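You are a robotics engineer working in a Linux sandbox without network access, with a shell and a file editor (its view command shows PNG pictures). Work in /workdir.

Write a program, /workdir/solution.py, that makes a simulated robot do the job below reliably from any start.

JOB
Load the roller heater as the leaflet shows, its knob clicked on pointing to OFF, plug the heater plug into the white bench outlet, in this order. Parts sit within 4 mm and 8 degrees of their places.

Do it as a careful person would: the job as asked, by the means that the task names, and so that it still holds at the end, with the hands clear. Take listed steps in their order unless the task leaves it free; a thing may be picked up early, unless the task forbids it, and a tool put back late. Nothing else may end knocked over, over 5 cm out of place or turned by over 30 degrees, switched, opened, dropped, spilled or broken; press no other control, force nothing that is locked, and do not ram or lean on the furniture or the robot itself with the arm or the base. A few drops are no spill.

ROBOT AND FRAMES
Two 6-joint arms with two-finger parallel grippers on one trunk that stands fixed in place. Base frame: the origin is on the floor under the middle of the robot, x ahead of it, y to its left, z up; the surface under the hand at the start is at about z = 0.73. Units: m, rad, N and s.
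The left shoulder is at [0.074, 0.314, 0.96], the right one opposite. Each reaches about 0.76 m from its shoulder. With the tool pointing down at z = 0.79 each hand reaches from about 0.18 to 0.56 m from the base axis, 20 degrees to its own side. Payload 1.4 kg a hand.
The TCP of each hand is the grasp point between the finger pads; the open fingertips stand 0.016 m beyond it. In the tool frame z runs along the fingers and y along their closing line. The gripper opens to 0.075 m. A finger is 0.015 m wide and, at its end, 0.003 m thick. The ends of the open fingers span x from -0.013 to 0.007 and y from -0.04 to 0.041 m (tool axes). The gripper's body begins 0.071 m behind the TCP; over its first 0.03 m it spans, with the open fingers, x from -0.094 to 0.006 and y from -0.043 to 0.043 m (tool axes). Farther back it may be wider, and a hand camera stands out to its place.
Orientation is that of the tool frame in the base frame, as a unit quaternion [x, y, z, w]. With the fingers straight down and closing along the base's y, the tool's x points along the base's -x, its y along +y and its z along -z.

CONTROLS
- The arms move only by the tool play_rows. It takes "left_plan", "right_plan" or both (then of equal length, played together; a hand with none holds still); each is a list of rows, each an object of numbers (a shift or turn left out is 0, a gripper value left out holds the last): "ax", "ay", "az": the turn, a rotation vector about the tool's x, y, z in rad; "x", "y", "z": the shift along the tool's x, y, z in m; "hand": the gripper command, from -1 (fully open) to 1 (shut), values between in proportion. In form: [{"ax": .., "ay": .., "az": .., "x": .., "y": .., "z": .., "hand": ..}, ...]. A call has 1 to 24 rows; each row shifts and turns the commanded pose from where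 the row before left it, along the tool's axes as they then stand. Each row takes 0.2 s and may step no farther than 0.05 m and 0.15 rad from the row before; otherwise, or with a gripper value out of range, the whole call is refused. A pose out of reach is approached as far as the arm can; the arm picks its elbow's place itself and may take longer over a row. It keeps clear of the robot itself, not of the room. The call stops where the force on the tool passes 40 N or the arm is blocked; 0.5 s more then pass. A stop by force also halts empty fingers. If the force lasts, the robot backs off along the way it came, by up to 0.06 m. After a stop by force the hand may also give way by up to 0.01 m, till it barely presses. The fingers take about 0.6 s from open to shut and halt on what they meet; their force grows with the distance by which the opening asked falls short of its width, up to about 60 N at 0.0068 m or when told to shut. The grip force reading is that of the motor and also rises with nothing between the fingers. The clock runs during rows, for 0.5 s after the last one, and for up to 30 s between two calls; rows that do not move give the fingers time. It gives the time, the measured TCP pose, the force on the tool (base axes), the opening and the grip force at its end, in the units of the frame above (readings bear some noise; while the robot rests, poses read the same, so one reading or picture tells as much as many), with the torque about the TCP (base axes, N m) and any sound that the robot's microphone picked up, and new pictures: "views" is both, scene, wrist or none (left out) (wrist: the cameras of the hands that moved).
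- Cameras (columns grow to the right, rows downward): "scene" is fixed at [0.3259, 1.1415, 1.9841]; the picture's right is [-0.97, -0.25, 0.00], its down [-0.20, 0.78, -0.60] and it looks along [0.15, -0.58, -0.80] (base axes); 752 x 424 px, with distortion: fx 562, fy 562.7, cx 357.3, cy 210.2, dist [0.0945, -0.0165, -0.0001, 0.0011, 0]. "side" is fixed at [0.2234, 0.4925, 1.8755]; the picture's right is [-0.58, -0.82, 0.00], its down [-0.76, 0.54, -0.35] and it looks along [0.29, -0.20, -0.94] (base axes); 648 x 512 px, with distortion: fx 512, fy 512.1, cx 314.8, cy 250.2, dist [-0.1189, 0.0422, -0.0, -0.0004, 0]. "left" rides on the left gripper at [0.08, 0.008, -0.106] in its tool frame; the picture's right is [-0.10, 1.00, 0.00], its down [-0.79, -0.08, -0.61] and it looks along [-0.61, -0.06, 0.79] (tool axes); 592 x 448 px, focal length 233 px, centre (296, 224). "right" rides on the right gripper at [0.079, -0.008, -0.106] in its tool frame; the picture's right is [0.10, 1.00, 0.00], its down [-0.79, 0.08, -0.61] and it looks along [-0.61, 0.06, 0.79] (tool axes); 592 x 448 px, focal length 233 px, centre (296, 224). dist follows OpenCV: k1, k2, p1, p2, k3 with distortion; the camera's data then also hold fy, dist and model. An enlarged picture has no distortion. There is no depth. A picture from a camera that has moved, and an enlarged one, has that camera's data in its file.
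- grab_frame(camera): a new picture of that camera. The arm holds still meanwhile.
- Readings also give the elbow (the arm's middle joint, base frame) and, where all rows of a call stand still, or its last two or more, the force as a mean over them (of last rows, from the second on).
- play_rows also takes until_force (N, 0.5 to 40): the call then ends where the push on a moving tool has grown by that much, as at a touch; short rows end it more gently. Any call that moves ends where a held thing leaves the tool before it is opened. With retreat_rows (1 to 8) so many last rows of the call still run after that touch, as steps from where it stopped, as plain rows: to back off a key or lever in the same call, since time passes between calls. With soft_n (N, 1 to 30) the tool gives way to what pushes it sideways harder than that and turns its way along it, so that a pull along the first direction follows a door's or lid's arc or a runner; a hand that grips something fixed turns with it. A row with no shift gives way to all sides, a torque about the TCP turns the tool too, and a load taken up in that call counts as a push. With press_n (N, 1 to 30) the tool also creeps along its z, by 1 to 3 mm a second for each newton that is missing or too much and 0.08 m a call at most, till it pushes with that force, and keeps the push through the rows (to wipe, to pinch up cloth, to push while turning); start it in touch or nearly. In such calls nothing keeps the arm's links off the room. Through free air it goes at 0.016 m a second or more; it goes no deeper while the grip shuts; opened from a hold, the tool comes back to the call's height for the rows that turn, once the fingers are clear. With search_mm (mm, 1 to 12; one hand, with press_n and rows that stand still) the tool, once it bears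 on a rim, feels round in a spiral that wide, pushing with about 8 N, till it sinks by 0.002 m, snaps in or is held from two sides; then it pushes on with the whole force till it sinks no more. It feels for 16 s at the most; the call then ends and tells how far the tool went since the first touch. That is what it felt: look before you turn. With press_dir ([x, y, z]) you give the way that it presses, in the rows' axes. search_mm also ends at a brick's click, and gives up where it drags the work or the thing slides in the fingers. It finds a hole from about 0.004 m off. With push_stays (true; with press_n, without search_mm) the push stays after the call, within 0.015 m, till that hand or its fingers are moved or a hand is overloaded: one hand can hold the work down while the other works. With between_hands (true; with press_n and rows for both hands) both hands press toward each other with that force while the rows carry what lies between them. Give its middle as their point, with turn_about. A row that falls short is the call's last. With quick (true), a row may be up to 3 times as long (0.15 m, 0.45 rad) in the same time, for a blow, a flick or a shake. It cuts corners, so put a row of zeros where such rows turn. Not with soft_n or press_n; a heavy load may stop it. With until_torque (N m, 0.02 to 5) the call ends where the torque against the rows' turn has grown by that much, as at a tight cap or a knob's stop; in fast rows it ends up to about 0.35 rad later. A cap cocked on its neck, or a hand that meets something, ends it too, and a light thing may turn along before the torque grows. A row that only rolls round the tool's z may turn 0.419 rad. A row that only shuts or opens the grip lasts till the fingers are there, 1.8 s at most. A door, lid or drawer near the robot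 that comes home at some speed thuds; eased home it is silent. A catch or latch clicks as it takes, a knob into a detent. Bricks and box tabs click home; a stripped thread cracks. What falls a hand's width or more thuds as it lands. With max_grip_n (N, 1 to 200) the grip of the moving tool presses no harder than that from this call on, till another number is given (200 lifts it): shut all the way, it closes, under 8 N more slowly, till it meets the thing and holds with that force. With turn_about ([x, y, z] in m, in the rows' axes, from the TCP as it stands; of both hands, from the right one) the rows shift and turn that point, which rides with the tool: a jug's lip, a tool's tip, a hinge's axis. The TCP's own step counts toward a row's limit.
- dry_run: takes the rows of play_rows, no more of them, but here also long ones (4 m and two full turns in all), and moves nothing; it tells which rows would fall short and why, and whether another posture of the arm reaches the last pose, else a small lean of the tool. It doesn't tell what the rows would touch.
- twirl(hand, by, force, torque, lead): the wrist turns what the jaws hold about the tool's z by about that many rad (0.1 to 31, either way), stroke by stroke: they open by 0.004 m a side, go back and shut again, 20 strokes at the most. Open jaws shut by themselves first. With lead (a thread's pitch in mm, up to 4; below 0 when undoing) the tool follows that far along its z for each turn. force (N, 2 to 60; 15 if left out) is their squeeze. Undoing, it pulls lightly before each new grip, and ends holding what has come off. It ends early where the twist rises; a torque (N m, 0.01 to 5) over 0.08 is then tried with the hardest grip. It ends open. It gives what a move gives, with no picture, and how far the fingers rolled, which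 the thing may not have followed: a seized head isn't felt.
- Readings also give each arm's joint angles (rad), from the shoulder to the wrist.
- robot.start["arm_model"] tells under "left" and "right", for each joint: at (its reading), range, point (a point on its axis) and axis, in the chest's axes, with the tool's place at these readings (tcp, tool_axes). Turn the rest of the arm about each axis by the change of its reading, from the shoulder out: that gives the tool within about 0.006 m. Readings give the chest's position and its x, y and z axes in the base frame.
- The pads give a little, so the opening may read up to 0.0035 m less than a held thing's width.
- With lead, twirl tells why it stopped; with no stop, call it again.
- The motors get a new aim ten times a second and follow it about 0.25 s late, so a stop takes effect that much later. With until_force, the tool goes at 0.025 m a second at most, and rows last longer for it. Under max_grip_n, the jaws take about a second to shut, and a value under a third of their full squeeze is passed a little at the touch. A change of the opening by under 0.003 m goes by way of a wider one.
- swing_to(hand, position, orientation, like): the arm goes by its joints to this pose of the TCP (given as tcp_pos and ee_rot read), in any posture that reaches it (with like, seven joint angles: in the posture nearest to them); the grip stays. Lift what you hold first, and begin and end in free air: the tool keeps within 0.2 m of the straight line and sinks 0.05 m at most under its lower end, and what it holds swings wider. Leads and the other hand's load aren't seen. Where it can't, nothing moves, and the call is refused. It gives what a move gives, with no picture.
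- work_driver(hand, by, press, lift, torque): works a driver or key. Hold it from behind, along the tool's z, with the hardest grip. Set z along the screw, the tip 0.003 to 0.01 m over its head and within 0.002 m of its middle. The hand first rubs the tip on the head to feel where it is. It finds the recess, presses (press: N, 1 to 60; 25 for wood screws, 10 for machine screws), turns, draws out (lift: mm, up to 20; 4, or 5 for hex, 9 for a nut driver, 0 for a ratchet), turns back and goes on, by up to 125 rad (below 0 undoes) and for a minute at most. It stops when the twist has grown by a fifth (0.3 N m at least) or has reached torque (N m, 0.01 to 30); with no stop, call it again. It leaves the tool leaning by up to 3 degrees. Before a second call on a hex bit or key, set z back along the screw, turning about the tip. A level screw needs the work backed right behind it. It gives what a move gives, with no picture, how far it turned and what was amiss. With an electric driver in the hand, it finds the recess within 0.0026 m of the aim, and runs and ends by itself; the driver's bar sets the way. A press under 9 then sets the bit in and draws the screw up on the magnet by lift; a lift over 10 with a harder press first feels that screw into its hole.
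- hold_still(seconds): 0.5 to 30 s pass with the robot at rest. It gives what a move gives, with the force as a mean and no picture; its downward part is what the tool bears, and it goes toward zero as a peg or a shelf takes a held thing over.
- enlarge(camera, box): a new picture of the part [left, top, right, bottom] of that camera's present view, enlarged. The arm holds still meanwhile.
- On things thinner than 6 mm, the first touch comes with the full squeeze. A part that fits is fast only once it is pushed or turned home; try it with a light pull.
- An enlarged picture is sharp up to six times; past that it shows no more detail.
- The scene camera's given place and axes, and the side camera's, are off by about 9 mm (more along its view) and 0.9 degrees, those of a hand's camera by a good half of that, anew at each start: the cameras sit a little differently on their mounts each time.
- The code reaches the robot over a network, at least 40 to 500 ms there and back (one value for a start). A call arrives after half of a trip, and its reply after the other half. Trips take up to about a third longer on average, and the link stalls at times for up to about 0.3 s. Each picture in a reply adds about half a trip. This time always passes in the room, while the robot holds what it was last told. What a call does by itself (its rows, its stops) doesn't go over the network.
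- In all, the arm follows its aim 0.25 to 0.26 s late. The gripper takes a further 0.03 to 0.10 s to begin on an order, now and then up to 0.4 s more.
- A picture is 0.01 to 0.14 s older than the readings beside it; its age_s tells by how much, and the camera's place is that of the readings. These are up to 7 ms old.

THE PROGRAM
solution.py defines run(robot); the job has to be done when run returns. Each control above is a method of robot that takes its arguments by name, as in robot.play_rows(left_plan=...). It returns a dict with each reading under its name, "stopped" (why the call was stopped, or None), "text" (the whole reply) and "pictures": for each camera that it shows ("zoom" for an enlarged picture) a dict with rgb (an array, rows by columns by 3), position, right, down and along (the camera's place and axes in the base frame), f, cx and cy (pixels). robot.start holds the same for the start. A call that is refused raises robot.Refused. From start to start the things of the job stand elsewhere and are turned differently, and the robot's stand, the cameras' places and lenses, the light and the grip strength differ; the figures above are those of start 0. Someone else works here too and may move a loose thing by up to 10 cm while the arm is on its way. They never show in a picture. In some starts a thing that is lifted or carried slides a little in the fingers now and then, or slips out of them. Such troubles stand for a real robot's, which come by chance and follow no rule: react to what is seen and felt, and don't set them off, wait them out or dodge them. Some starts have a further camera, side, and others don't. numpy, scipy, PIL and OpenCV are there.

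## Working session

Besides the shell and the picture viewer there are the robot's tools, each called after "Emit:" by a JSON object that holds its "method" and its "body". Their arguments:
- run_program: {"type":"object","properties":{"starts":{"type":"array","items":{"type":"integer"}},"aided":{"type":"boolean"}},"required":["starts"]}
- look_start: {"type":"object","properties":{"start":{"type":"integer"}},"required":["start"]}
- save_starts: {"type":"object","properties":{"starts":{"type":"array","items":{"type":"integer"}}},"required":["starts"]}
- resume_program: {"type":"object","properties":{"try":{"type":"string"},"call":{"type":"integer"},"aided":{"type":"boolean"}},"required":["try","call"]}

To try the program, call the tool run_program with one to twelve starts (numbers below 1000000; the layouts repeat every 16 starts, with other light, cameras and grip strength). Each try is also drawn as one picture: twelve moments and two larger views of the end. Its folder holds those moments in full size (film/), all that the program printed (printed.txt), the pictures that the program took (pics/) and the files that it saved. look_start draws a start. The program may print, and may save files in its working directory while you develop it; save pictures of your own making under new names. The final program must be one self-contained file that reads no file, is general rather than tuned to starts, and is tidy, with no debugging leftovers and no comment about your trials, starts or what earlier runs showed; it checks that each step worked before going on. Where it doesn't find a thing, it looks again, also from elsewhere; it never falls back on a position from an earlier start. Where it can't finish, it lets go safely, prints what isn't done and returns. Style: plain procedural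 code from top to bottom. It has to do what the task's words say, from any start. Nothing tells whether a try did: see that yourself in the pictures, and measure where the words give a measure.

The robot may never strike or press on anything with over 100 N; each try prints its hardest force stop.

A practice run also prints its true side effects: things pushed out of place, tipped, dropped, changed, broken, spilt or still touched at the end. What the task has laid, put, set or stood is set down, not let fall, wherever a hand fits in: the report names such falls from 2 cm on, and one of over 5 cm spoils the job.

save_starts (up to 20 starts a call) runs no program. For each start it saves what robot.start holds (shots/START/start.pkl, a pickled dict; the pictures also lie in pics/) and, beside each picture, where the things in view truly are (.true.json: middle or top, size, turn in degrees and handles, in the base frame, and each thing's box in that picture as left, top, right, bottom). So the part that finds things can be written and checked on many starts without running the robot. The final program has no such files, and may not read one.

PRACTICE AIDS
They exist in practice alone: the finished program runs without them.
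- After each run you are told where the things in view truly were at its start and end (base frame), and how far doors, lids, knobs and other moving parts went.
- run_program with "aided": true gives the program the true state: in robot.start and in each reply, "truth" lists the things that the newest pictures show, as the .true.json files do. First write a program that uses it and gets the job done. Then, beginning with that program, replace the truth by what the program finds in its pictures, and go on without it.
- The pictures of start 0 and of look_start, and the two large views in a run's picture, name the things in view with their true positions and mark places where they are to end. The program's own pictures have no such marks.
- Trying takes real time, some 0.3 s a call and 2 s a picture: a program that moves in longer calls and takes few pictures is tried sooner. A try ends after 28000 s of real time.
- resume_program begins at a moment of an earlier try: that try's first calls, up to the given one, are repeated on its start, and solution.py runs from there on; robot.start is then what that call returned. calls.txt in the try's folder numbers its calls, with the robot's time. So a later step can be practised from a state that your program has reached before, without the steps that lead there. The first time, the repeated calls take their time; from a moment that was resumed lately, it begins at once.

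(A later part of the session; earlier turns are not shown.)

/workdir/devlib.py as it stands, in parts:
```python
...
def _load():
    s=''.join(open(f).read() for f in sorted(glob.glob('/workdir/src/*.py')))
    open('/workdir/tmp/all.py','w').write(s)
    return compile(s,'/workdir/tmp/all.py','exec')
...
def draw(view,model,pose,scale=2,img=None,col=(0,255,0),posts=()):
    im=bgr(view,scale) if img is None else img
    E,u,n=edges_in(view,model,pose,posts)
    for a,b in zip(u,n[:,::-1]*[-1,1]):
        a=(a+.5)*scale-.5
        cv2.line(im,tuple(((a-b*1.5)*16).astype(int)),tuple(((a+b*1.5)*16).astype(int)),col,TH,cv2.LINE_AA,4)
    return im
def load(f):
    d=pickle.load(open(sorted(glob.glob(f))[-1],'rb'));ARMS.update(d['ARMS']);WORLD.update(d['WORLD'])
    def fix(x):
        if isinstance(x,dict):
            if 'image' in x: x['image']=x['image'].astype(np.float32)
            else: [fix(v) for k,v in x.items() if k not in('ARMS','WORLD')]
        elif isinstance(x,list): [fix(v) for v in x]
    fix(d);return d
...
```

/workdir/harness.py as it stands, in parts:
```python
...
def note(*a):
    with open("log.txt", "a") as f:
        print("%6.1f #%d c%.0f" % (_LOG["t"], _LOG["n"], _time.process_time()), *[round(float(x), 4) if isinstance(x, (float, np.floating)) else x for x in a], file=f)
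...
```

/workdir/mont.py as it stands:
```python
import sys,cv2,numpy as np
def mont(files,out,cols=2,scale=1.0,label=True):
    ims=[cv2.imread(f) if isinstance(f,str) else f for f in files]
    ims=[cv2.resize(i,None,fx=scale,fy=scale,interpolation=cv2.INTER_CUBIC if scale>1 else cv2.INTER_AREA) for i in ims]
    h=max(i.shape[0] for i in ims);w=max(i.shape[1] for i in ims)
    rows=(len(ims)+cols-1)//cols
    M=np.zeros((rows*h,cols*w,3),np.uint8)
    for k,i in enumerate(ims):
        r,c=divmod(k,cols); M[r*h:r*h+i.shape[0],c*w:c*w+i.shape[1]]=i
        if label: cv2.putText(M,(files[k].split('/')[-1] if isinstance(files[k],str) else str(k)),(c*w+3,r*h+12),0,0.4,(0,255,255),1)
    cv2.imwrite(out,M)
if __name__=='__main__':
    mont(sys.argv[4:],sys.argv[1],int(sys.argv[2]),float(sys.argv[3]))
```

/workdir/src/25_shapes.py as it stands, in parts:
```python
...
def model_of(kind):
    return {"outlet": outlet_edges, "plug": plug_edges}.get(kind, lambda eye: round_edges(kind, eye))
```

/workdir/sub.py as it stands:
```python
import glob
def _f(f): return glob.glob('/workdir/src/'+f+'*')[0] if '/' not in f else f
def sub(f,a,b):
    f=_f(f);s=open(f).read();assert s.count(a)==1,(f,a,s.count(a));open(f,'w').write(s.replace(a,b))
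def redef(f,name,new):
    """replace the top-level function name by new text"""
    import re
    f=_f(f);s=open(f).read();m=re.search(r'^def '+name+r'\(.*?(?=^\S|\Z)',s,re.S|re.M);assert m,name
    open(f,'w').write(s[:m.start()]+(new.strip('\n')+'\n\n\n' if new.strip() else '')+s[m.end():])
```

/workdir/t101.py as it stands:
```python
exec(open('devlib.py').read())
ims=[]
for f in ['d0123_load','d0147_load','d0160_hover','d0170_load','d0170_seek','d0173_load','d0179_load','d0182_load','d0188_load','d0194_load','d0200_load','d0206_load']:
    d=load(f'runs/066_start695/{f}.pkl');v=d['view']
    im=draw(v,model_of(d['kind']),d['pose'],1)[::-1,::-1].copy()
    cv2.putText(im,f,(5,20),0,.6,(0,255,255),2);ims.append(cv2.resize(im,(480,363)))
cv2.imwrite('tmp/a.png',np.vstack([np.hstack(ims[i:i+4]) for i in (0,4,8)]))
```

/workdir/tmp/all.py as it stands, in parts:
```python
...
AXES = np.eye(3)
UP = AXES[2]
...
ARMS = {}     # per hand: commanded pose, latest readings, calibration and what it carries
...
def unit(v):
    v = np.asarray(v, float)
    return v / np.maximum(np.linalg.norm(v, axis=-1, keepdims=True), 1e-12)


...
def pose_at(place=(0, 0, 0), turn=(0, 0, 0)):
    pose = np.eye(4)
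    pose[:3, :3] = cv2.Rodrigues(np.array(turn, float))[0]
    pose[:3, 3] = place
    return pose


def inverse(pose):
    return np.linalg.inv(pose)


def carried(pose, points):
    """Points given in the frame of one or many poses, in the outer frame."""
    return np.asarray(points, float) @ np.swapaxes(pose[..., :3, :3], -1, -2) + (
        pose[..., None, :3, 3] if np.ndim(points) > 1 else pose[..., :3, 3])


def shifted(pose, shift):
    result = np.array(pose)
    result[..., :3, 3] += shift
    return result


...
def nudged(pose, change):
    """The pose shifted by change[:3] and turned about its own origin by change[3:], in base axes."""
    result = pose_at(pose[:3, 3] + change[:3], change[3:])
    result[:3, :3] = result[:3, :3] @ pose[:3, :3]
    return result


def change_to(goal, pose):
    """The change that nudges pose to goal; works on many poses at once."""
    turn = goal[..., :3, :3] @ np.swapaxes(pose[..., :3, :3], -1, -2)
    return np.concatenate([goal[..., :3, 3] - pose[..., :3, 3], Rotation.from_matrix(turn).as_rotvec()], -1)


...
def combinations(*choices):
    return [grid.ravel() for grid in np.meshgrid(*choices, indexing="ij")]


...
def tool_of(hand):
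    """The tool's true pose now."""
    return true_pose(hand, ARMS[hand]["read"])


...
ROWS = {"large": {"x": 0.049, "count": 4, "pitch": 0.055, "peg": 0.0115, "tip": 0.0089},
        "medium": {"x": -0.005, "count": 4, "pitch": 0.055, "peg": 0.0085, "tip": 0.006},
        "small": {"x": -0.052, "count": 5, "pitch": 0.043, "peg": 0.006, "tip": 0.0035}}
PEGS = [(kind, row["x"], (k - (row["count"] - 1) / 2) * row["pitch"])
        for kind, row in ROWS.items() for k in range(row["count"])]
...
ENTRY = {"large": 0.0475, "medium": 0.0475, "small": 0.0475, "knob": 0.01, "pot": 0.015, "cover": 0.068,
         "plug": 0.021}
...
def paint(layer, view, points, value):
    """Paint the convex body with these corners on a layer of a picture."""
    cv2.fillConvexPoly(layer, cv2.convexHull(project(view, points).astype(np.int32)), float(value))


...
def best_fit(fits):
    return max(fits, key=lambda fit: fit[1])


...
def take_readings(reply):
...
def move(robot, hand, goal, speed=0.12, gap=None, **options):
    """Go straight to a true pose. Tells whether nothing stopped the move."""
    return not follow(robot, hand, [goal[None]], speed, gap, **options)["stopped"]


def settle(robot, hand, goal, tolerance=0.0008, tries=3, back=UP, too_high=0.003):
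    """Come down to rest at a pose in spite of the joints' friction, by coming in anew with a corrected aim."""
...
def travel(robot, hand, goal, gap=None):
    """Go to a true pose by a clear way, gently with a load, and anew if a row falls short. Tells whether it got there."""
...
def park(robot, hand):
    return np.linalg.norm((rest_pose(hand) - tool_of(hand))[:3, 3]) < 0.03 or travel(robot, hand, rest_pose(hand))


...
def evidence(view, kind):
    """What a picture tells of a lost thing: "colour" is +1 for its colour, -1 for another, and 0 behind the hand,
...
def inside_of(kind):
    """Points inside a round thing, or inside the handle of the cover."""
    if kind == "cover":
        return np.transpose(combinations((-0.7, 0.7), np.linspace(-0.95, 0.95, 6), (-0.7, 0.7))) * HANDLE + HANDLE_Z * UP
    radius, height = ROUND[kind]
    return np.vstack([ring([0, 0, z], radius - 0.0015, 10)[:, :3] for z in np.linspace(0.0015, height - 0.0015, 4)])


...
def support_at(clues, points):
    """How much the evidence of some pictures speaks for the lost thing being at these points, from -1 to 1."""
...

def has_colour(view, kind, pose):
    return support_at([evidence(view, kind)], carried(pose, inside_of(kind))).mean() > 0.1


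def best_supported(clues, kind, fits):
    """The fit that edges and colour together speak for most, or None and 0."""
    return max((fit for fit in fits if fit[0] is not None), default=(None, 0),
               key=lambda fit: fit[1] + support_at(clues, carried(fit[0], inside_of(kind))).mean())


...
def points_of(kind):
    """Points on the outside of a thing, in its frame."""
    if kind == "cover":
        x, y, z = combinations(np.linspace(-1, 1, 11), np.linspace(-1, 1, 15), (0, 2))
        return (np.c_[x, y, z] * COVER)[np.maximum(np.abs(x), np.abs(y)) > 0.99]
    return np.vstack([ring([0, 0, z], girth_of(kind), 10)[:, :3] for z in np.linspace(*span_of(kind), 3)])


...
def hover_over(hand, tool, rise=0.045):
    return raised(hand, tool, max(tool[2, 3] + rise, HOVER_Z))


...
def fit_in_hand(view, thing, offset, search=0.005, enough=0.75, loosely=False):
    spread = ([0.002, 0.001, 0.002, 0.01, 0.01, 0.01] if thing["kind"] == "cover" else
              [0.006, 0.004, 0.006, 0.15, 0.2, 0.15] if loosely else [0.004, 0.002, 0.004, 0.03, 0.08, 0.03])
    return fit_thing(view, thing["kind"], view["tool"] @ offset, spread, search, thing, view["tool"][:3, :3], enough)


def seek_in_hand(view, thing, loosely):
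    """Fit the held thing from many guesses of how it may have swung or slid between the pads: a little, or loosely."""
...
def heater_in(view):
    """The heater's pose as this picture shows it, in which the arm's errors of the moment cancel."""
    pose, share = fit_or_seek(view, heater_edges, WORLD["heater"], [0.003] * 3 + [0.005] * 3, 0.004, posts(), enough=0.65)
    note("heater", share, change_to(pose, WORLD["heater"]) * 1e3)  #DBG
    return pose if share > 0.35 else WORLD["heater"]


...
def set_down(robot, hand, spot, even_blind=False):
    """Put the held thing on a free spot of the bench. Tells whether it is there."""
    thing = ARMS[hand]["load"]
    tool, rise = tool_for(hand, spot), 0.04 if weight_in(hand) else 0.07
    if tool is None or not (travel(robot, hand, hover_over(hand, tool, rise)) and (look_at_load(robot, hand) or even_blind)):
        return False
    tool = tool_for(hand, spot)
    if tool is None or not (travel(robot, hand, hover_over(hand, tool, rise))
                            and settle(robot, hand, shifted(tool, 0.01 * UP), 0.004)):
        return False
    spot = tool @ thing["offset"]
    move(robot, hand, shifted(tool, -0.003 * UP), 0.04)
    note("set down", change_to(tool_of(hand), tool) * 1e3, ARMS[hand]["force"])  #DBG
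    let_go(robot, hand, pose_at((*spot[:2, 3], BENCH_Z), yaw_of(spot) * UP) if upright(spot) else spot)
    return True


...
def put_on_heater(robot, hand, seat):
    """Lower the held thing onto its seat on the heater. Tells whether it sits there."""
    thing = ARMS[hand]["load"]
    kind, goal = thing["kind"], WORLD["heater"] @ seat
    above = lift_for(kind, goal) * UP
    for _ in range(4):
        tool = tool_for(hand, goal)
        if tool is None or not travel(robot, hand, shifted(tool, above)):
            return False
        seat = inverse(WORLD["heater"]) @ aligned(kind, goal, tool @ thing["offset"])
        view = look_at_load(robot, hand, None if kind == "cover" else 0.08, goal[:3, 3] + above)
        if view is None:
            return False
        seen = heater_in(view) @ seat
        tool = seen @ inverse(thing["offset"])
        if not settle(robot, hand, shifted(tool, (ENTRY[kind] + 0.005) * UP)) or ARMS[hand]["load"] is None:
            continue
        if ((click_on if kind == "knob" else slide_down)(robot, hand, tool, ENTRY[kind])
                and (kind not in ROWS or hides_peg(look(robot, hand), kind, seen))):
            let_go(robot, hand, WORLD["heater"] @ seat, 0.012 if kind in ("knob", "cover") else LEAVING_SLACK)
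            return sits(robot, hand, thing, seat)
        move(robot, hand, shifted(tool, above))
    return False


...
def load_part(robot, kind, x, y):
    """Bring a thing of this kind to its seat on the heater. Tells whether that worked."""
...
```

```bash
cd /workdir; grep -n "def lift_for" -A8 src/55_plan.py; grep -n "^ENTRY" src/*; grep -n "def round_edges" -A28 src/25_shapes.py; grep -l "seek in hand" runs/0[3-6]*/log.txt | wc -l; ls runs/0[3-6]*/d*_seek.pkl | wc -l;  ls runs/0[3-6]*/d*_load.pkl | wc -l; cat > t102.py <<'E'
exec(open('devlib.py').read())
d=load('runs/066_start695/d0170_seek.pkl');off0=ARMS['left']['load']['offset'].copy();print(off0)
def seek2(view, thing):
    pinch, axis = pose_at((0, 0, 0.007)), thing["offset"][:3, 2]
    across = unit(np.cross(AXES[1], axis))
    changes = combinations(np.arange(-4, 5) * 0.25, np.arange(-2, 3) * 0.2, np.arange(-4,2)*0.008)
    guesses = [pinch @ pose_at(turn=swing * AXES[1]) @ pose_at(slide * axis, tilt * across) @ inverse(pinch) @ thing["offset"]
               for swing, tilt, slide in zip(*changes)]
    clues=[evidence(view,thing['kind'])]
    sc=lambda fit: fit[1]+support_at(clues, carried(fit[0], inside_of(thing['kind']))).mean()
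    fits = sorted((fit_in_hand(view, thing, guess, 0.005, 0, True) for guess in guesses), key=lambda fit: -sc(fit))
    print([(round(f[1],2),round(sc(f)-f[1],2)) for f in fits[:10]])
    return best_supported(clues,thing['kind'],[fit_in_hand(view, thing, inverse(view["tool"]) @ pose, 0.0025, 0, True) for pose, _ in fits[:6]])
ims=[]
for f in ['d0170_seek','d0173_load','d0179_load','d0182_load','d0188_load','d0194_load','d0200_load','d0206_load']:
    d=load(f'runs/066_start695/{f}.pkl');v=d['view'];th=dict(ARMS['left']['load'],offset=off0)
    t=time.time();p,s=seek2(v,th);o=inverse(v['tool'])@p
    print(f,s,change_to(o,off0),carried(o,(0,0,.062)),time.time()-t)
    im=draw(v,model_of(d['kind']),p,1)[::-1,::-1].copy()
    cv2.putText(im,f,(5,20),0,.6,(0,255,255),2);ims.append(cv2.resize(im[150:400,170:420],(400,400)))
cv2.imwrite('tmp/a.png',np.vstack([np.hstack(ims[i:i+4]) for i in (0,4)]))
E
python t102.py
```

```text
114:def lift_for(kind, pose):
115-    """From how high above a pose a thing has to come straight down to it."""
116-    return ENTRY[kind] + 0.016 if upright(pose) and pose[2, 3] > BENCH_Z + 0.015 else 0.008
117-
118-
119-def ratings_at(hand, thing, pose, grasps, gaps):
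120-    """These grasps of a thing at a pose, in each of its symmetric turns, with their ratings."""
121-    kind = thing["kind"]
122-    tools = alike_poses(kind, pose)[None] @ grasps[:, None]
src/25_shapes.py:21:ENTRY = {"large": 0.0475, "medium": 0.0475, "small": 0.0475, "knob": 0.01, "pot": 0.015, "cover": 0.068,
45:def round_edges(kind, eye):
46-    radius, height = ROUND[kind]
47-    top, foot = ring([0, 0, height - 0.0007], radius - 0.0001, 28), ring([0, 0, 0.0003], radius - 0.0001, 28)
48-    rows = [top[facing(top, eye) == (eye[2] < height)], foot[facing(foot, eye) == (eye[2] > 0)]]
49-    aside = np.hypot(eye[0], eye[1])
50-    if aside > 1.5 * radius and kind in ROWS:
51-        rows += [flanks(0, 0, radius - 0.00122, 0.008, height - 0.008, eye, 12)]
52-        rows += [flanks(0, 0, radius, z + 0.001, z + 0.003, eye, 2) for z in (0, height - 0.004)]
53-    elif aside > 1.5 * radius:
54-        rows.append(flanks(0, 0, radius, 0.002, height - 0.002, eye, 12 if kind == "pot" else 8))
55-    if eye[2] > height + (0.35 * aside if kind in ROWS else 0.01):
56-        rows.append(ring([0, 0, height], 0.004, 10, -1) if kind in ROWS else
57-                    ring([0, 0, height], 0.0166, 18, -1) if kind == "pot" else
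58-                    rectangle(*POINTER, -POINTER_WIDE, POINTER_WIDE, POINTER_Z, 0.0005, (2, 10), -1))
59-    return np.vstack(rows)
60-
61-
62-# The cover's frame is at the middle of its foot, with y along the handle: half sizes of the box and the handle.
63-COVER, HANDLE = (0.0851, 0.1164, 0.039), (0.0077, 0.0348, 0.0097)
64-HANDLE_Z = 0.0884
65-
66-
67-def handle_edges(eye):
68-    """The handle's outline, about its own middle."""
69-    return box_outline((0, 0, 0), HANDLE, 0.0037, eye, (4, 14, 6), -1)
70-
71-
72-def cover_edges(eye):
73-    """The whole cover's outline, about the middle of the handle."""
20
39
2103
[[-0.788 -0.    -0.616  0.029]
 [ 0.     1.     0.     0.   ]
 [ 0.616 -0.    -0.788  0.04 ]
 [ 0.     0.     0.     1.   ]]
[(0.98, np.float32(0.8)), (0.98, np.float32(0.79)), (0.98, np.float32(0.79)), (0.32, np.float32(0.92)), (0.36, np.float32(0.7)), (0.19, np.float32(0.83)), (0.19, np.float32(0.81)), (0.38, np.float32(0.6)), (0.32, np.float32(0.65)), (0.48, np.float32(0.44))]
d0170_seek 0.9836065573770492 [ 0.007  0.     0.025 -0.007 -0.209  0.004] [ 0.009 -0.     0.009] 1.8287856578826904
[(0.9, np.float32(0.8)), (0.84, np.float32(0.8)), (0.51, np.float32(0.73)), (0.39, np.float32(0.77)), (0.35, np.float32(0.8)), (0.34, np.float32(0.7)), (0.31, np.float32(0.7)), (0.29, np.float32(0.72)), (0.25, np.float32(0.74)), (0.33, np.float32(0.66))]
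d0173_load 0.890625 [-0.016  0.     0.033 -0.005 -0.615  0.   ] [ 0.011 -0.     0.011] 1.832643747329712
[(0.89, np.float32(0.89)), (0.66, np.float32(0.78)), (0.57, np.float32(0.76)), (0.42, np.float32(0.88)), (0.3, np.float32(0.91)), (0.38, np.float32(0.74)), (0.38, np.float32(0.71)), (0.24, np.float32(0.85)), (0.38, np.float32(0.68)), (0.32, np.float32(0.71))]
d0179_load 0.890625 [-0.016  0.     0.033 -0.004 -0.631  0.001] [ 0.011 -0.     0.01 ] 1.9106533527374268
[(0.89, np.float32(0.88)), (0.6, np.float32(0.8)), (0.58, np.float32(0.81)), (0.4, np.float32(0.91)), (0.31, np.float32(0.86)), (0.43, np.float32(0.73)), (0.28, np.float32(0.86)), (0.32, np.float32(0.8)), (0.39, np.float32(0.71)), (0.43, np.float32(0.67))]
d0182_load 0.890625 [-0.016  0.     0.033 -0.001 -0.627  0.   ] [ 0.011 -0.     0.011] 1.9257957935333252
[(0.97, np.float32(0.63)), (0.63, np.float32(0.73)), (0.67, np.float32(0.65)), (0.63, np.float32(0.55)), (0.34, np.float32(0.74)), (0.33, np.float32(0.73)), (0.61, np.float32(0.41)), (0.28, np.float32(0.74)), (0.37, np.float32(0.57)), (0.32, np.float32(0.58))]
d0188_load 0.9795918367346939 [ 0.018 -0.     0.016  0.004  0.008 -0.005] [0.009 0.    0.007] 1.9139509201049805
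[(0.96, np.float32(0.66)), (0.5, np.float32(0.92)), (0.51, np.float32(0.67)), (0.42, np.float32(0.75)), (0.47, np.float32(0.63)), (0.4, np.float32(0.7)), (0.31, np.float32(0.77)), (0.47, np.float32(0.6)), (0.45, np.float32(0.61)), (0.29, np.float32(0.76))]
d0194_load 0.9387755102040817 [ 0.026 -0.     0.006 -0.001  0.189 -0.014] [0.008 0.    0.005] 1.9898595809936523
[(1.0, np.float32(0.88)), (0.61, np.float32(0.84)), (0.72, np.float32(0.68)), (0.42, np.float32(0.98)), (0.47, np.float32(0.86)), (0.48, np.float32(0.8)), (0.31, np.float32(0.95)), (0.37, np.float32(0.88)), (0.33, np.float32(0.9)), (0.27, np.float32(0.91))]
d0200_load 1.0 [ 0.032 -0.    -0.005 -0.102  0.414 -0.097] [0.006 0.    0.005] 1.937699794769287
[(1.0, np.float32(0.8)), (0.65, np.float32(0.8)), (0.37, np.float32(0.94)), (0.45, np.float32(0.85)), (0.57, np.float32(0.7)), (0.36, np.float32(0.91)), (0.58, np.float32(0.67)), (0.31, np.float32(0.93)), (0.51, np.float32(0.61)), (0.38, np.float32(0.74))]
d0206_load 0.9791666666666666 [ 0.031 -0.    -0.005 -0.074  0.401 -0.075] [0.007 0.    0.005] 1.8624002933502197
```

View /workdir/tmp/a.png

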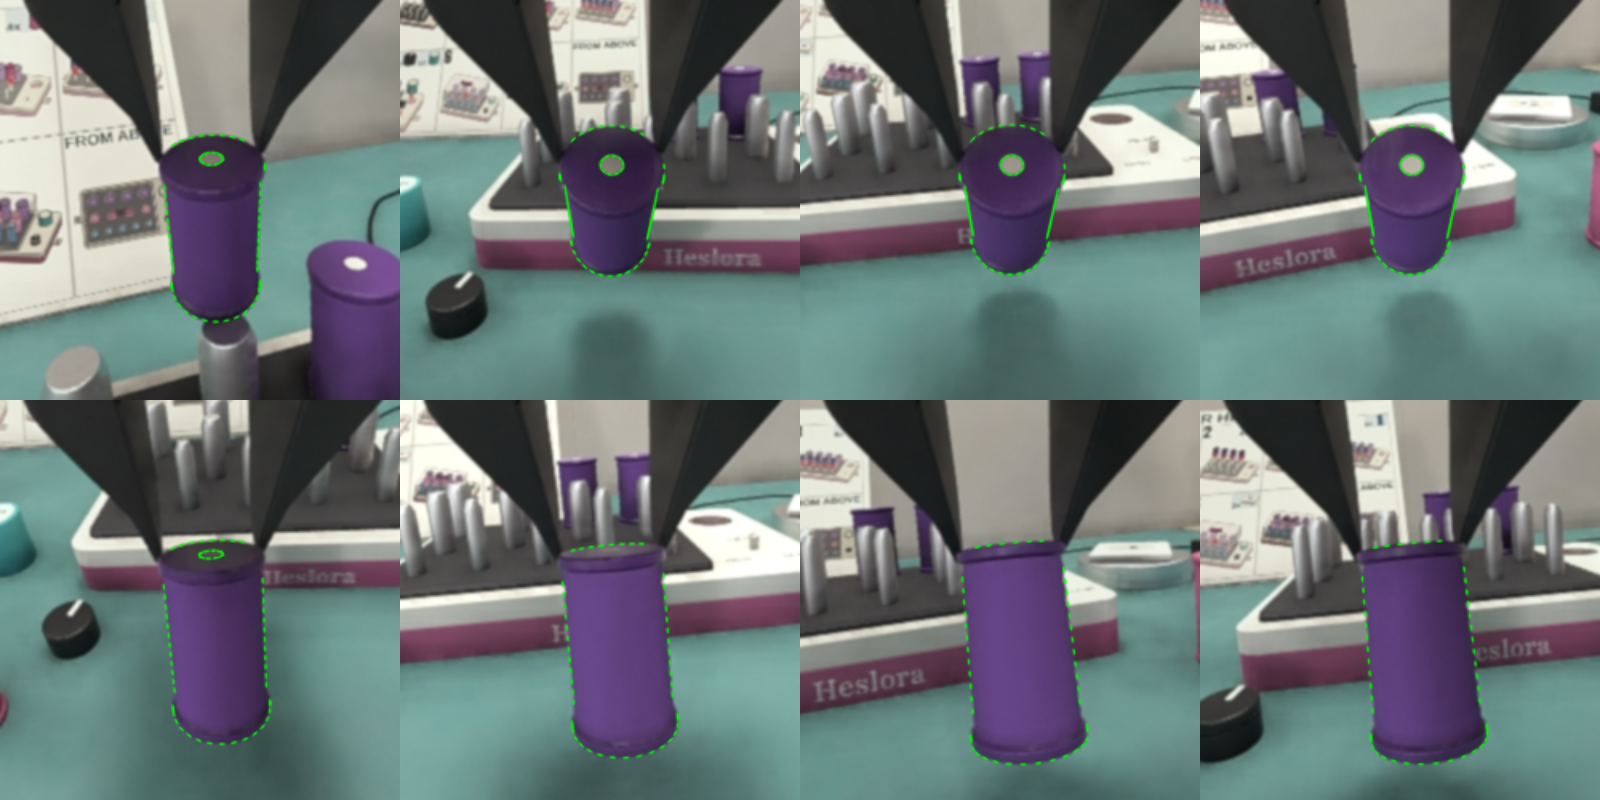

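```bash
cd /workdir; grep -n "def points_of" -A14 src/*.py | cut -c1-160; cat > t103.py <<'E'
exec(open('devlib.py').read())
d=load('runs/066_start695/d0170_seek.pkl');off0=ARMS['left']['load']['offset'].copy()
def colour_within(clue, points):
    layer = np.zeros_like(clue["mask"])
    paint(layer, clue, points, 1)
    return cv2.mean(clue["colour"], layer)[0]*cv2.countNonZero(layer)
def seek2(view, thing, mode):
    pinch, axis = pose_at((0, 0, 0.007)), thing["offset"][:3, 2]
    across = unit(np.cross(AXES[1], axis))
    changes = combinations(np.arange(-4, 5) * 0.25, np.arange(-2, 3) * 0.2, np.arange(-4,2)*0.008) if mode==0 else combinations(np.arange(-8, 9) * 0.125, np.arange(-4, 5) * 0.1, np.arange(-8,4)*0.004)
    guesses = [pinch @ pose_at(turn=swing * AXES[1]) @ pose_at(slide * axis, tilt * across) @ inverse(pinch) @ thing["offset"]
               for swing, tilt, slide in zip(*changes)]
    clues=[evidence(view,thing['kind'])]
    P=points_of(thing['kind']);I=inside_of(thing['kind'])
    if mode: guesses=sorted(guesses,key=lambda g:-colour_within(clues[0],carried(view['tool']@g,P)))[:80]
    sc=lambda fit: fit[1]+support_at(clues, carried(fit[0], I)).mean()
    for count,search in ((None,.005),(20,.005),(6,.0025)):
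        fits = sorted((fit_in_hand(view, thing, guess, search, 0, True) for guess in guesses[:count]), key=lambda fit: -sc(fit))
        guesses=[inverse(view['tool'])@p for p,_ in fits]
        if count!=6: n=sum(f[1]>.85 and sc(f)>1.3 for f in fits)
    return fits[0]+(n,)
rng=np.random.default_rng(0)
for f in ['d0170_seek','d0173_load','d0182_load','d0188_load','d0194_load','d0206_load']:
    d=load(f'runs/066_start695/{f}.pkl');v=d['view']
    offs=[nudged(off0,rng.normal(0,[.003,.0005,.003,.01,.05,.01])) for _ in range(4)]
    for mode in (0,1):
        t=time.time();R=[seek2(v,dict(ARMS['left']['load'],offset=o),mode) for o in offs]
        print(f,mode,[(round(s,2),int(n)) for p,s,n in R],round((time.time()-t)/4,1))
E
python t103.py
```

```text
src/44_things.py:28:def points_of(kind):
src/44_things.py-29-    """Points on the outside of a thing, in its frame."""
src/44_things.py-30-    if kind == "cover":
src/44_things.py-31-        x, y, z = combinations(np.linspace(-1, 1, 11), np.linspace(-1, 1, 15), (0, 2))
src/44_things.py-32-        return (np.c_[x, y, z] * COVER)[np.maximum(np.abs(x), np.abs(y)) > 0.99]
src/44_things.py-33-    return np.vstack([ring([0, 0, z], girth_of(kind), 10)[:, :3] for z in np.linspace(*span_of(kind), 3)])
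src/44_things.py-34-
src/44_things.py-35-
src/44_things.py-36-def middle_of(thing):
src/44_things.py-37-    return carried(thing["pose"], (0, 0, sum(span_of(thing["kind"])) / 2))
src/44_things.py-38-
src/44_things.py-39-
src/44_things.py-40-def name_of(kind):
src/44_things.py-41-    return f"{kind} roller" if kind in ROWS else kind
src/44_things.py-42-
d0170_seek 0 [(0.98, 3), (0.98, 1), (0.98, 4), (0.98, 3)] 2.0
d0170_seek 1 [(0.98, 20), (0.98, 20), (0.98, 18), (0.98, 19)] 0.9
d0173_load 0 [(0.89, 3), (0.89, 3), (0.88, 1), (0.88, 2)] 2.0
d0173_load 1 [(0.91, 20), (0.91, 8), (0.91, 16), (0.89, 15)] 0.9
d0182_load 0 [(0.89, 1), (0.89, 1), (0.89, 1), (0.91, 1)] 2.0
d0182_load 1 [(0.91, 14), (0.91, 10), (0.91, 7), (0.91, 15)] 0.9
d0188_load 0 [(0.98, 2), (0.98, 3), (0.98, 1), (1.0, 2)] 2.1
d0188_load 1 [(0.97, 9), (0.97, 7), (1.0, 10), (0.97, 12)] 1.0
d0194_load 0 [(0.74, 1), (0.94, 1), (0.72, 0), (0.74, 1)] 2.0
d0194_load 1 [(0.74, 10), (0.74, 8), (0.98, 6), (0.74, 5)] 0.9
d0206_load 0 [(0.98, 1), (0.98, 1), (0.98, 2), (0.72, 0)] 2.0
d0206_load 1 [(0.98, 12), (0.98, 11), (1.0, 12), (0.98, 7)] 1.0
```

```bash
cd /workdir; cat > t104.py <<'E'
exec(open('devlib.py').read())
VERB=False
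def colour_within(clue, points):
    layer = np.zeros_like(clue["mask"])
    paint(layer, clue, points, 1)
    return cv2.mean(clue["colour"], layer)[0]*cv2.countNonZero(layer)
def slid(offset, swing, tilt, slide):
    pinch, axis = pose_at((0, 0, 0.007)), offset[:3, 2]
    return pinch @ pose_at(turn=swing * AXES[1]) @ pose_at(slide * axis, tilt * unit(np.cross(AXES[1], axis))) @ inverse(pinch) @ offset
def seek2(view, thing):
    changes = combinations(np.arange(-8, 9) * 0.125, np.arange(-4, 5) * 0.1, np.arange(-8,4)*0.004)
    guesses = [slid(thing['offset'],*c) for c in zip(*changes)]
    clue=evidence(view,thing['kind']);P=points_of(thing['kind'])
    guesses=sorted(guesses,key=lambda g:-colour_within(clue,carried(view['tool']@g,P)))
    for count,search in ((100,.005),(20,.005),(6,.0025)):
        fits = sorted((fit_in_hand(view, thing, guess, search, 0, True) for guess in guesses[:count]), key=lambda fit: -fit[1])
        guesses=[inverse(view['tool'])@p for p,_ in fits]
    return fits[0]
rng=np.random.default_rng(1)
fs=sorted(glob.glob('runs/06[56]*/d*_load.pkl'));rng.shuffle(fs)
cnt={};res={}
for f in fs:
    if '695' in f: continue
    d=load(f);k=d['kind'];v=d['view']
    if k=='cover' or cnt.get(k,0)>=12: continue
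    th=ARMS[v['hand']]['load']
    if th is None: continue
    true=inverse(v['tool'])@d['pose']
    if fit_in_hand(v,th,true)[1]<.7: continue
    cnt[k]=cnt.get(k,0)+1
    c=(rng.uniform(-.6,.6),rng.uniform(-.15,.15),-rng.uniform(0,.024 if k in ROWS else .008))
    o=slid(slid(true,-c[0],0,0),0,-c[1],-c[2]);o=nudged(o,rng.normal(0,[.002,.0005,.002,0,0,0]))
    out=[]
    for fn in (lambda: seek_in_hand(v,dict(th,offset=o),True),lambda: seek2(v,dict(th,offset=o))):
        p,s=fn();e=np.linalg.norm((p-d['pose'])[:3,3])*1e3;out.append((round(s,2),round(float(e),1)))
    res.setdefault(k,[]).append(out)
    if len(cnt)==6 and min(cnt.values())>=12: break
for k,r in res.items():
    print(k,'old',[x[0] for x in r]);print(k,'new',[x[1] for x in r])
E
time python t104.py
```

```text
medium old [(0.89, 0.2), (0.92, 1.3), (0.5, 26.4), (0.83, 2.2), (0.56, 21.4), (0.95, 0.1), (0.39, 20.2), (1.0, 0.3), (0.97, 0.0), (1.0, 0.7), (0.97, 0.1), (0.36, 28.0)]
medium new [(0.92, 0.2), (0.97, 1.3), (0.58, 9.5), (1.0, 0.5), (0.97, 0.1), (0.95, 0.1), (1.0, 0.1), (1.0, 0.3), (1.0, 0.0), (1.0, 0.7), (0.97, 0.1), (0.33, 6.1)]
large old [(1.0, 0.0), (0.97, 0.0), (1.0, 0.0), (1.0, 0.1), (0.89, 0.1), (1.0, 0.1), (0.97, 0.1), (0.47, 15.6), (0.47, 5.9), (0.93, 0.0), (0.73, 6.1), (0.53, 20.3)]
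large new [(1.0, 0.0), (0.98, 0.0), (1.0, 0.0), (1.0, 0.1), (0.92, 0.1), (1.0, 0.1), (1.0, 0.1), (0.66, 23.9), (1.0, 0.0), (0.95, 0.1), (0.95, 0.2), (0.95, 0.2)]
small old [(0.92, 0.0), (0.71, 2.2), (0.78, 1.6), (0.3, 20.2), (1.0, 0.0), (0.95, 0.9), (0.73, 3.0), (0.97, 0.1), (1.0, 0.2), (0.92, 0.0), (0.98, 0.2), (0.97, 0.2)]
small new [(1.0, 0.1), (0.9, 0.1), (1.0, 0.1), (0.44, 19.6), (1.0, 0.0), (0.95, 0.8), (1.0, 0.1), (0.97, 0.1), (1.0, 0.1), (0.95, 0.0), (0.98, 0.1), (0.97, 0.2)]
pot old [(0.71, 0.2), (0.8, 0.1), (0.97, 0.1), (0.81, 0.6), (0.67, 1.2), (0.87, 0.2), (0.81, 0.8), (0.73, 0.1), (0.8, 0.1), (0.93, 0.2), (0.97, 3.5), (0.9, 0.3)]
pot new [(0.71, 0.1), (0.8, 1.1), (0.97, 0.1), (0.81, 0.5), (0.77, 0.0), (0.9, 0.3), (0.81, 0.7), (0.76, 0.1), (0.8, 0.1), (0.93, 0.2), (1.0, 3.5), (0.9, 0.3)]
plug old [(0.8, 0.1), (0.86, 0.2), (0.82, 0.1), (0.82, 0.0), (0.83, 0.0), (0.68, 3.0), (0.83, 0.2), (0.73, 2.1), (0.84, 0.1), (0.8, 0.3), (0.68, 4.2), (0.81, 0.1)]
plug new [(0.75, 14.9), (0.86, 0.2), (0.49, 19.0), (0.67, 22.0), (0.72, 18.7), (0.46, 22.6), (0.58, 2.3), (0.88, 18.1), (0.64, 22.9), (0.68, 21.9), (0.36, 15.9), (0.79, 8.2)]
knob old [(0.97, 0.3), (1.0, 0.0), (1.0, 0.0), (0.9, 0.1), (0.91, 0.0), (0.79, 0.1), (1.0, 0.1), (0.86, 0.5), (1.0, 0.1), (0.93, 0.1), (0.93, 0.6), (1.0, 0.2)]
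knob new [(0.97, 0.3), (1.0, 0.1), (1.0, 0.1), (0.9, 0.1), (0.91, 0.0), (0.79, 0.1), (1.0, 0.1), (0.84, 0.2), (1.0, 0.0), (0.93, 0.1), (0.93, 0.5), (1.0, 0.1)]
real	3m32.961s
user	3m32.140s
sys	0m0.151s
```

```bash
cd /workdir; python - <<'E'
from sub import *
redef('60','seek_in_hand','''def slid(offset, swings, tilts, slides):
    """A thing's poses in the hand after it has swung between the pads, tilted, and slid along its axis by these amounts."""
    pinch, axis = pose_at((0, 0, 0.007)), offset[:3, 2]
    across = unit(np.cross(AXES[1], axis))
    return [pinch @ pose_at(turn=swing * AXES[1]) @ pose_at(slide * axis, tilt * across) @ inverse(pinch) @ offset
            for swing, tilt, slide in zip(*combinations(swings, tilts, slides))]


def guesses_in_hand(view, thing, loosely):
    """How the held thing may sit by now, if it has moved a little, or loosely; a roller's colour narrows that down."""
    if not loosely:
        return slid(thing["offset"], np.arange(-2, 3) * 0.15, [0], (-0.005, 0, 0.005))
    if thing["kind"] not in ROWS:
        return slid(thing["offset"], np.arange(-3, 4) * 0.25, np.arange(-2, 3) * 0.2, (-0.016, -0.008, 0, 0.008))
    clue, points = evidence(view, thing["kind"]), points_of(thing["kind"])
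    guesses = slid(thing["offset"], np.arange(-8, 9) * 0.125, np.arange(-4, 5) * 0.1, np.arange(-9, 10) * 0.004)
    return sorted(guesses, key=lambda guess: -colour_within(clue, carried(view["tool"] @ guess, points)))[:150]


def seek_in_hand(view, thing, loosely):
    """Fit the held thing from many guesses, and the best of these fits again."""
    guesses = guesses_in_hand(view, thing, loosely)
    for count in (20, 6) if loosely else (6,):
        fits = sorted((fit_in_hand(view, thing, guess, 0.005, 0, loosely) for guess in guesses), key=lambda fit: -fit[1])
        guesses = [inverse(view["tool"]) @ pose for pose, _ in fits[:count]]
    return best_fit(fit_in_hand(view, thing, guess, 0.0025, 0, loosely) for guess in guesses)
''')
sub('42','''def has_colour(''','''def colour_within(clue, points):
    """The sum of a picture's evidence within the outline of the convex body with these corners."""
    inside = np.zeros_like(clue["mask"])
    paint(inside, clue, points, 1)
    return cv2.mean(clue["colour"], inside)[0] * cv2.countNonZero(inside)


def has_colour(''')
sub('60','''        seen = heater_in(view) @ seat
        tool = seen @ inverse(thing["offset"])
        if not settle(robot, hand, shifted(tool, (ENTRY[kind] + 0.005) * UP)) or ARMS[hand]["load"] is None:
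            continue
''','''        seen = heater_in(view) @ seat
        tool, planned = seen @ inverse(thing["offset"]), tool
        slid_far = np.linalg.norm(change_to(tool, planned) * [1, 1, 1, 0.1, 0.1, 0.1]) > 0.025
        note("replan", np.linalg.norm(change_to(tool, planned) * [1, 1, 1, 0.1, 0.1, 0.1]), slid_far)  #DBG
        if slid_far or not settle(robot, hand, shifted(tool, (ENTRY[kind] + 0.005) * UP)) or ARMS[hand]["load"] is None:
            continue
''')
sub('60','''    if tool is None or not (travel(robot, hand, hover_over(hand, tool, rise))
                            and settle(robot, hand, shifted(tool, 0.01 * UP), 0.004)):
        return False
    spot = tool @ thing["offset"]
    move(robot, hand, shifted(tool, -0.003 * UP), 0.04)
''','''    if tool is None or not travel(robot, hand, hover_over(hand, tool, rise)):
        return False
    spot = tool @ thing["offset"]
    if not settle(robot, hand, shifted(tool, 0.01 * UP), 0.004):
        if not even_blind:
            return False
        tool = tool_of(hand)    # the load has landed sooner than expected
    move(robot, hand, shifted(tool, -0.003 * UP), 0.04)
''')
E
cat build.py; cat ex/p3.py; cat harness.py; sed -n 155,172p runs/066_start695/calls.txt
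```

```text
"""build.py EXPERIMENT.py [STATE.pkl]  -> solution.py for practice;  build.py final -> the clean program"""
import sys,glob,re,pickle,base64,zlib
src=''.join(open(f).read() for f in sorted(glob.glob('/workdir/src/*.py')))
if sys.argv[1]=='final':
    out=''.join(l for l in src.splitlines(True) if '#DBG' not in l).rstrip()+'\n'
else:
    out=src.replace('def run(robot):','def run_job(robot):')+open('/workdir/harness.py').read()
    if len(sys.argv)>2:
        d=pickle.load(open(sys.argv[2],'rb'));d={k:d[k] for k in('ARMS','WORLD','n')}
        out+='import base64,zlib\n_S=_pk.loads(zlib.decompress(base64.b64decode(%r)))\n'%base64.b64encode(zlib.compress(pickle.dumps(d)))
        out+='def restore():\n    ARMS.update(_S["ARMS"]);WORLD.update(_S["WORLD"]);_LOG["n"]=_S["n"]\n'
    out+=open(sys.argv[1]).read()+'''
def run(robot):
    import traceback
    try: experiment(_Spy(robot))
    except Exception: note(traceback.format_exc()); print(traceback.format_exc()[-600:])
    note("end")
'''
compile(out,'solution.py','exec');open('/workdir/solution.py','w').write(out)
def experiment(robot):
    restore();take_readings(robot.start)
    note("text: result",plug_in(robot))
    park(robot,"left")
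# ---- development harness
import pickle as _pk, time as _time
np.set_printoptions(precision=2, suppress=True, linewidth=200)
_LOG = {"t": 0.0, "n": 0, "truth": None}
def note(*a):
    with open("log.txt", "a") as f:
        print("%6.1f #%d c%.0f" % (_LOG["t"], _LOG["n"], _time.process_time()), *[round(float(x), 4) if isinstance(x, (float, np.floating)) else x for x in a], file=f)
def _light(x):
    if isinstance(x, dict): return {k: (np.round(v).astype(np.uint8) if k == "image" else _light(v)) for k, v in x.items()}
    if isinstance(x, list): return [_light(v) for v in x]
    return x
def dump(tag, **data):
    data = _light(data); data.update(ARMS=ARMS, WORLD=WORLD, truth=_LOG["truth"], n=_LOG["n"])
    _pk.dump(data, open("d%04d_%s.pkl" % (_LOG["n"], tag), "wb"))
class _Spy:
    def __init__(self, robot): self._r = robot; self.start = robot.start; self.Refused = robot.Refused
    def __getattr__(self, name):
        f = getattr(self._r, name)
        def call(**k):
            r = f(**k); _LOG["n"] += 1; _LOG["t"] = r.get("time_s", _LOG["t"]); _LOG["truth"] = r.get("truth", _LOG["truth"]); _LOG["reply"] = r
            extra = [l for l in r["text"].split("\n") if not l.startswith(("left_", "right_", "time_s", "chest", "left joints", "right joints")) and l.strip() and "stops so far" not in l]
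            if name not in ("grab_frame", "enlarge") and extra: note("  text:", " | ".join(extra)[:330])
            return r
        return call
155 259.2 s play_rows
156 260.4 s hold_still
157 260.5 s enlarge
158 264.4 s play_rows
159 265.6 s hold_still
160 265.7 s grab_frame
161 267.1 s play_rows
162 269.0 s play_rows
163 270.6 s play_rows
164 272.7 s play_rows
165 278.2 s play_rows
166 279.4 s play_rows
167 280.6 s hold_still
168 280.7 s enlarge
169 282.2 s hold_still
170 282.3 s grab_frame
171 288.4 s play_rows
172 289.6 s hold_still
```

```bash
cd /workdir; cat > ex/r1.py <<'E'
def experiment(robot):
    restore();take_readings(robot.start)
    for part in PEGS[2:4]:
        note("text: result",load_part(robot,*part))
    park(robot,"left")
E
python build.py ex/r1.py runs/066_start695/d0157_state.pkl
```

```text
(no output)
```

Emit:
{"method": "resume_program", "body": {"try": "066_start695", "call": 157}}

```text
start 695: the program ran to its end; ended at 396 s after 83 calls; force stops 0; side effects: none; picture: runs/067_start695/film.png
truly, at the start (base frame, m): large heated roller middle [0.378, 0.239, 0.761], turned 96.0 degrees; large heated roller middle [0.397, 0.166, 0.761], turned 124.0 degrees; large heated roller middle [0.518, 0.016, 0.761], turned 27.0 degrees; large heated roller middle [0.502, -0.215, 0.761], turned 153.0 degrees; medium heated roller middle [0.378, 0.073, 0.761], turned -1.0 degrees; medium heated roller middle [0.432, 0.043, 0.761], turned -63.0 degrees; medium heated roller middle [0.419, -0.099, 0.761], turned 129.0 degrees; medium heated roller middle [0.441, 0.42, 0.761], turned -33.0 degrees; small heated roller middle [0.423, -0.186, 0.761], turned 52.0 degrees; small heated roller middle [0.484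, -0.087, 0.761], turned 170.0 degrees; small heated roller middle [0.465, -0.008, 0.761], turned -65.0 degrees; small heated roller middle [0.424, -0.033, 0.761], turned 118.0 degrees; small heated roller middle [0.384, -0.262, 0.761], turned -89.0 degrees; roller pin pot middle [0.574, 0.446, 0.752], turned -94.0 degrees; clear roller cover middle [0.651, 0.64, 0.779], turned -83.0 degrees; heat knob middle [0.484, 0.378, 0.739], turned -112.0 degrees
truly, at the end (base frame, m): large heated roller middle [0.629, 0.157, 0.803], turned 99.0 degrees; large heated roller middle [0.638, 0.211, 0.803], turned 121.0 degrees; large heated roller middle [0.648, 0.266, 0.803], turned 14.0 degrees; large heated roller middle [0.658, 0.32, 0.803], turned 160.0 degrees; medium heated roller middle [0.378, 0.073, 0.761], turned -1.0 degrees; medium heated roller middle [0.432, 0.043, 0.761], turned -63.0 degrees; medium heated roller middle [0.419, -0.099, 0.761], turned 129.0 degrees; medium heated roller middle [0.441, 0.42, 0.761], turned -33.0 degrees; small heated roller middle [0.423, -0.186, 0.761], turned 52.0 degrees; small heated roller middle [0.484, -0.087, 0.761], turned 170.0 degrees; small heated roller middle [0.465, -0.008, 0.761], turned -65.0 degrees; small heated roller middle [0.424, -0.033, 0.761], turned 118.0 degrees; small heated roller middle [0.384, -0.262, 0.761], turned -89.0 degrees; roller pin pot middle [0.574, 0.446, 0.752], turned -94.0 degrees; clear roller cover middle [0.651, 0.64, 0.779], turned -83.0 degrees; heat knob middle [0.484, 0.378, 0.739], turned -112.0 degrees
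```

```bash
cd /workdir; cut -c1-170 runs/067_start695/log.txt | head -60
```

```text
   0.0 #157 c1 load_part large -1.7318
   0.0 #157 c1 approach left large [514.     4.05 730.  ] -1.7318 37.9626
 265.6 #160 c1 hover 1.0 [-0.05 -0.45  0.61]
 268.8 #162 c1 settle left 0 [-2.88  1.   -3.7   2.92  5.24 -1.42]
 270.4 #163 c1 settle left 1 [ 0.18 -0.43  0.27 -1.83  0.02 -0.87]
 272.6 #164 c1 grip 35.5 37.4 [-0.65  0.51 -1.34 -0.2  -1.84 -1.43]
 272.6 #164 c1 tool_for -1.4711
 280.3 #168 c1 unsure 0.4103
 280.3 #168 c2 seek in hand 0.4651
 281.9 #170 c3 load 0.9818 [   2.47   -0.76   14.19   10.83 -149.51   -7.83] 35.6
 281.9 #170 c3 heater 0.6786 [-0.07  0.55  0.58  1.25  1.89 -1.53]
 281.9 #170 c3 replan 0.0206 False
 287.1 #171 c3 settle left 0 [ 4.79 -1.19  1.98  8.61  8.23 -6.04]
 288.2 #172 c3   text: left hand out of reach, approached as far as the arm can: row 1 (row 1: the arm can't take that pose from this posture; short by 0.005 m and 0.0 ra
 288.2 #172 c3 resync left None [-3.7  0.4 -0.6]
 288.2 #172 c3 settle left 1 [ 5.1  -1.5   2.72  7.08 10.47 -6.23]
 289.2 #173 c3   text: left hand out of reach, approached as far as the arm can: row 2 (row 2: the arm can't take that pose from this posture; short by 0.005 m and 0.0 ra
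 289.2 #173 c3 resync left None [ 0.1 -0.1 -0.9]
 289.2 #173 c3 settle left 2 [ 6.83 -1.35 -1.74  1.44  2.08  0.62]
 290.0 #174 c3   text: left hand out of reach, approached as far as the arm can: row 1 (row 1: the arm can't take that pose from this posture; short by 0.006 m and 0.0 ra
 290.0 #174 c3 resync left None [-0.6  0.2  0.1]
 290.0 #174 c3 settle left 3 [ 8.6  -1.06 -1.4   0.19 -2.12  2.21]
 290.0 #174 c3 tool_for -inf
 290.0 #174 c3 tool_for -0.036
 290.0 #174 c3 tool_for -0.036
 296.5 #176 c3 renew [  0.33  -3.55   1.73   3.82   5.78 -10.65]
 297.3 #177 c3 renewed [-0.17 -1.85  1.23  2.35  5.62 -4.83]
 298.5 #179 c3 load 0.9474 [  1.39   0.42   4.02  -6.12 -16.38   3.31] 35.5
 298.5 #179 c3 tool_for -0.0356
 302.2 #181 c3 settle left 0 [ 0.92  0.66 -1.9  -3.66 -2.76  1.8 ]
 303.6 #182 c3 set down [ 0.44 -0.5   0.24  4.56 -3.12 -2.67] [-1.9  0.2  0.8]
 306.2 #184 c4 load_part large -1.6064
 306.2 #184 c4 approach left large [438.88 286.77 730.  ] -1.6064 38.0
 309.5 #187 c5 hover 0.9429 [-0.14 -0.77  0.43]
 313.2 #189 c5 settle left 0 [-1.07 -0.67 -3.56  3.58  6.15  1.37]
 314.8 #190 c5 settle left 1 [ 0.04 -0.22  0.16 -0.63 -2.66  1.39]
 316.9 #191 c5 grip 35.8 37.4 [ 0.94  0.26 -0.04 -1.22 -4.14  3.45]
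 316.9 #191 c5 tool_for -1.4589
 324.6 #195 c5 load 0.975 [  0.02   0.33   0.38  -2.78 -16.86   2.1 ] 35.8
 324.6 #195 c5 heater 0.6706 [-0.1  -0.83  0.94  1.71  1.42 -4.1 ]
 324.6 #195 c5 replan 0.0028 False
 325.8 #196 c5 settle left 0 [  2.23  -2.09   0.76   1.17 -11.18  -2.48]
 327.4 #197 c5 settle left 1 [-0.22 -1.39  0.29  2.33 -1.43 -6.76]
 329.0 #198 c5 settle left 2 [-1.29  0.62 -2.31  2.12  1.18  1.56]
 330.7 #199 c5 settle left 3 [ 0.9   0.35  4.78  1.01 -4.9   1.52]
 332.1 #200 c5 lower 0.0335 [-0.63  0.37 34.71  3.78 -0.53  0.24] [-0.3  1.1  0.4]
 334.1 #201 c5 lower -0.001 [-0.57  0.94  0.08  5.42  1.64  2.99] [-0.3  0.5  0.2]
 335.3 #203 c5 peg 47 1.0 0.0
 339.3 #207 c5 heater 0.7386 [ 0.05 -0.55  1.27  0.75  3.21 -2.25]
 339.3 #207 c5 sits 0.9524 [-0.77  1.06 -0.07  5.54  1.38 -0.19]
 339.3 #207 c5 peg 59 1.0 0.0
 339.3 #207 c5 text: result True
 339.3 #207 c5 load_part large -2.0995
 339.3 #207 c5 approach left large [ 490.41 -226.33  730.  ] -2.0995 57.9343
 346.1 #210 c5 hover 0.9778 [ 3.41 -0.52  1.61]
 349.5 #212 c5 settle left 0 [-2.    0.33 -6.74  4.73  0.42 -1.4 ]
 350.9 #213 c5 settle left 1 [ 0.34  1.72 -2.21  3.74  0.61  0.21]
 352.6 #214 c5 settle left 2 [ 1.75 -0.05  1.01  4.76  0.43  1.04]
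 354.5 #215 c5 grip 35.8 37.4 [-1.3  -0.54 -1.64 -2.4   1.82 -0.92]
 354.5 #215 c6 tool_for -1.2588
```

```bash
cd /workdir; python - <<'E'
from sub import *
sub('60','0.1, 0.1, 0.1]) > 0.025','0.1, 0.1, 0.1]) > 0.018')
E
python build.py final; cp solution.py old/final_v5.py; cp -r src old/src_c14; grep -n "note(\|dump(\|DBG\|open(" solution.py; wc -l solution.py; python -c "import solution"
```

```text
2580 solution.py
```

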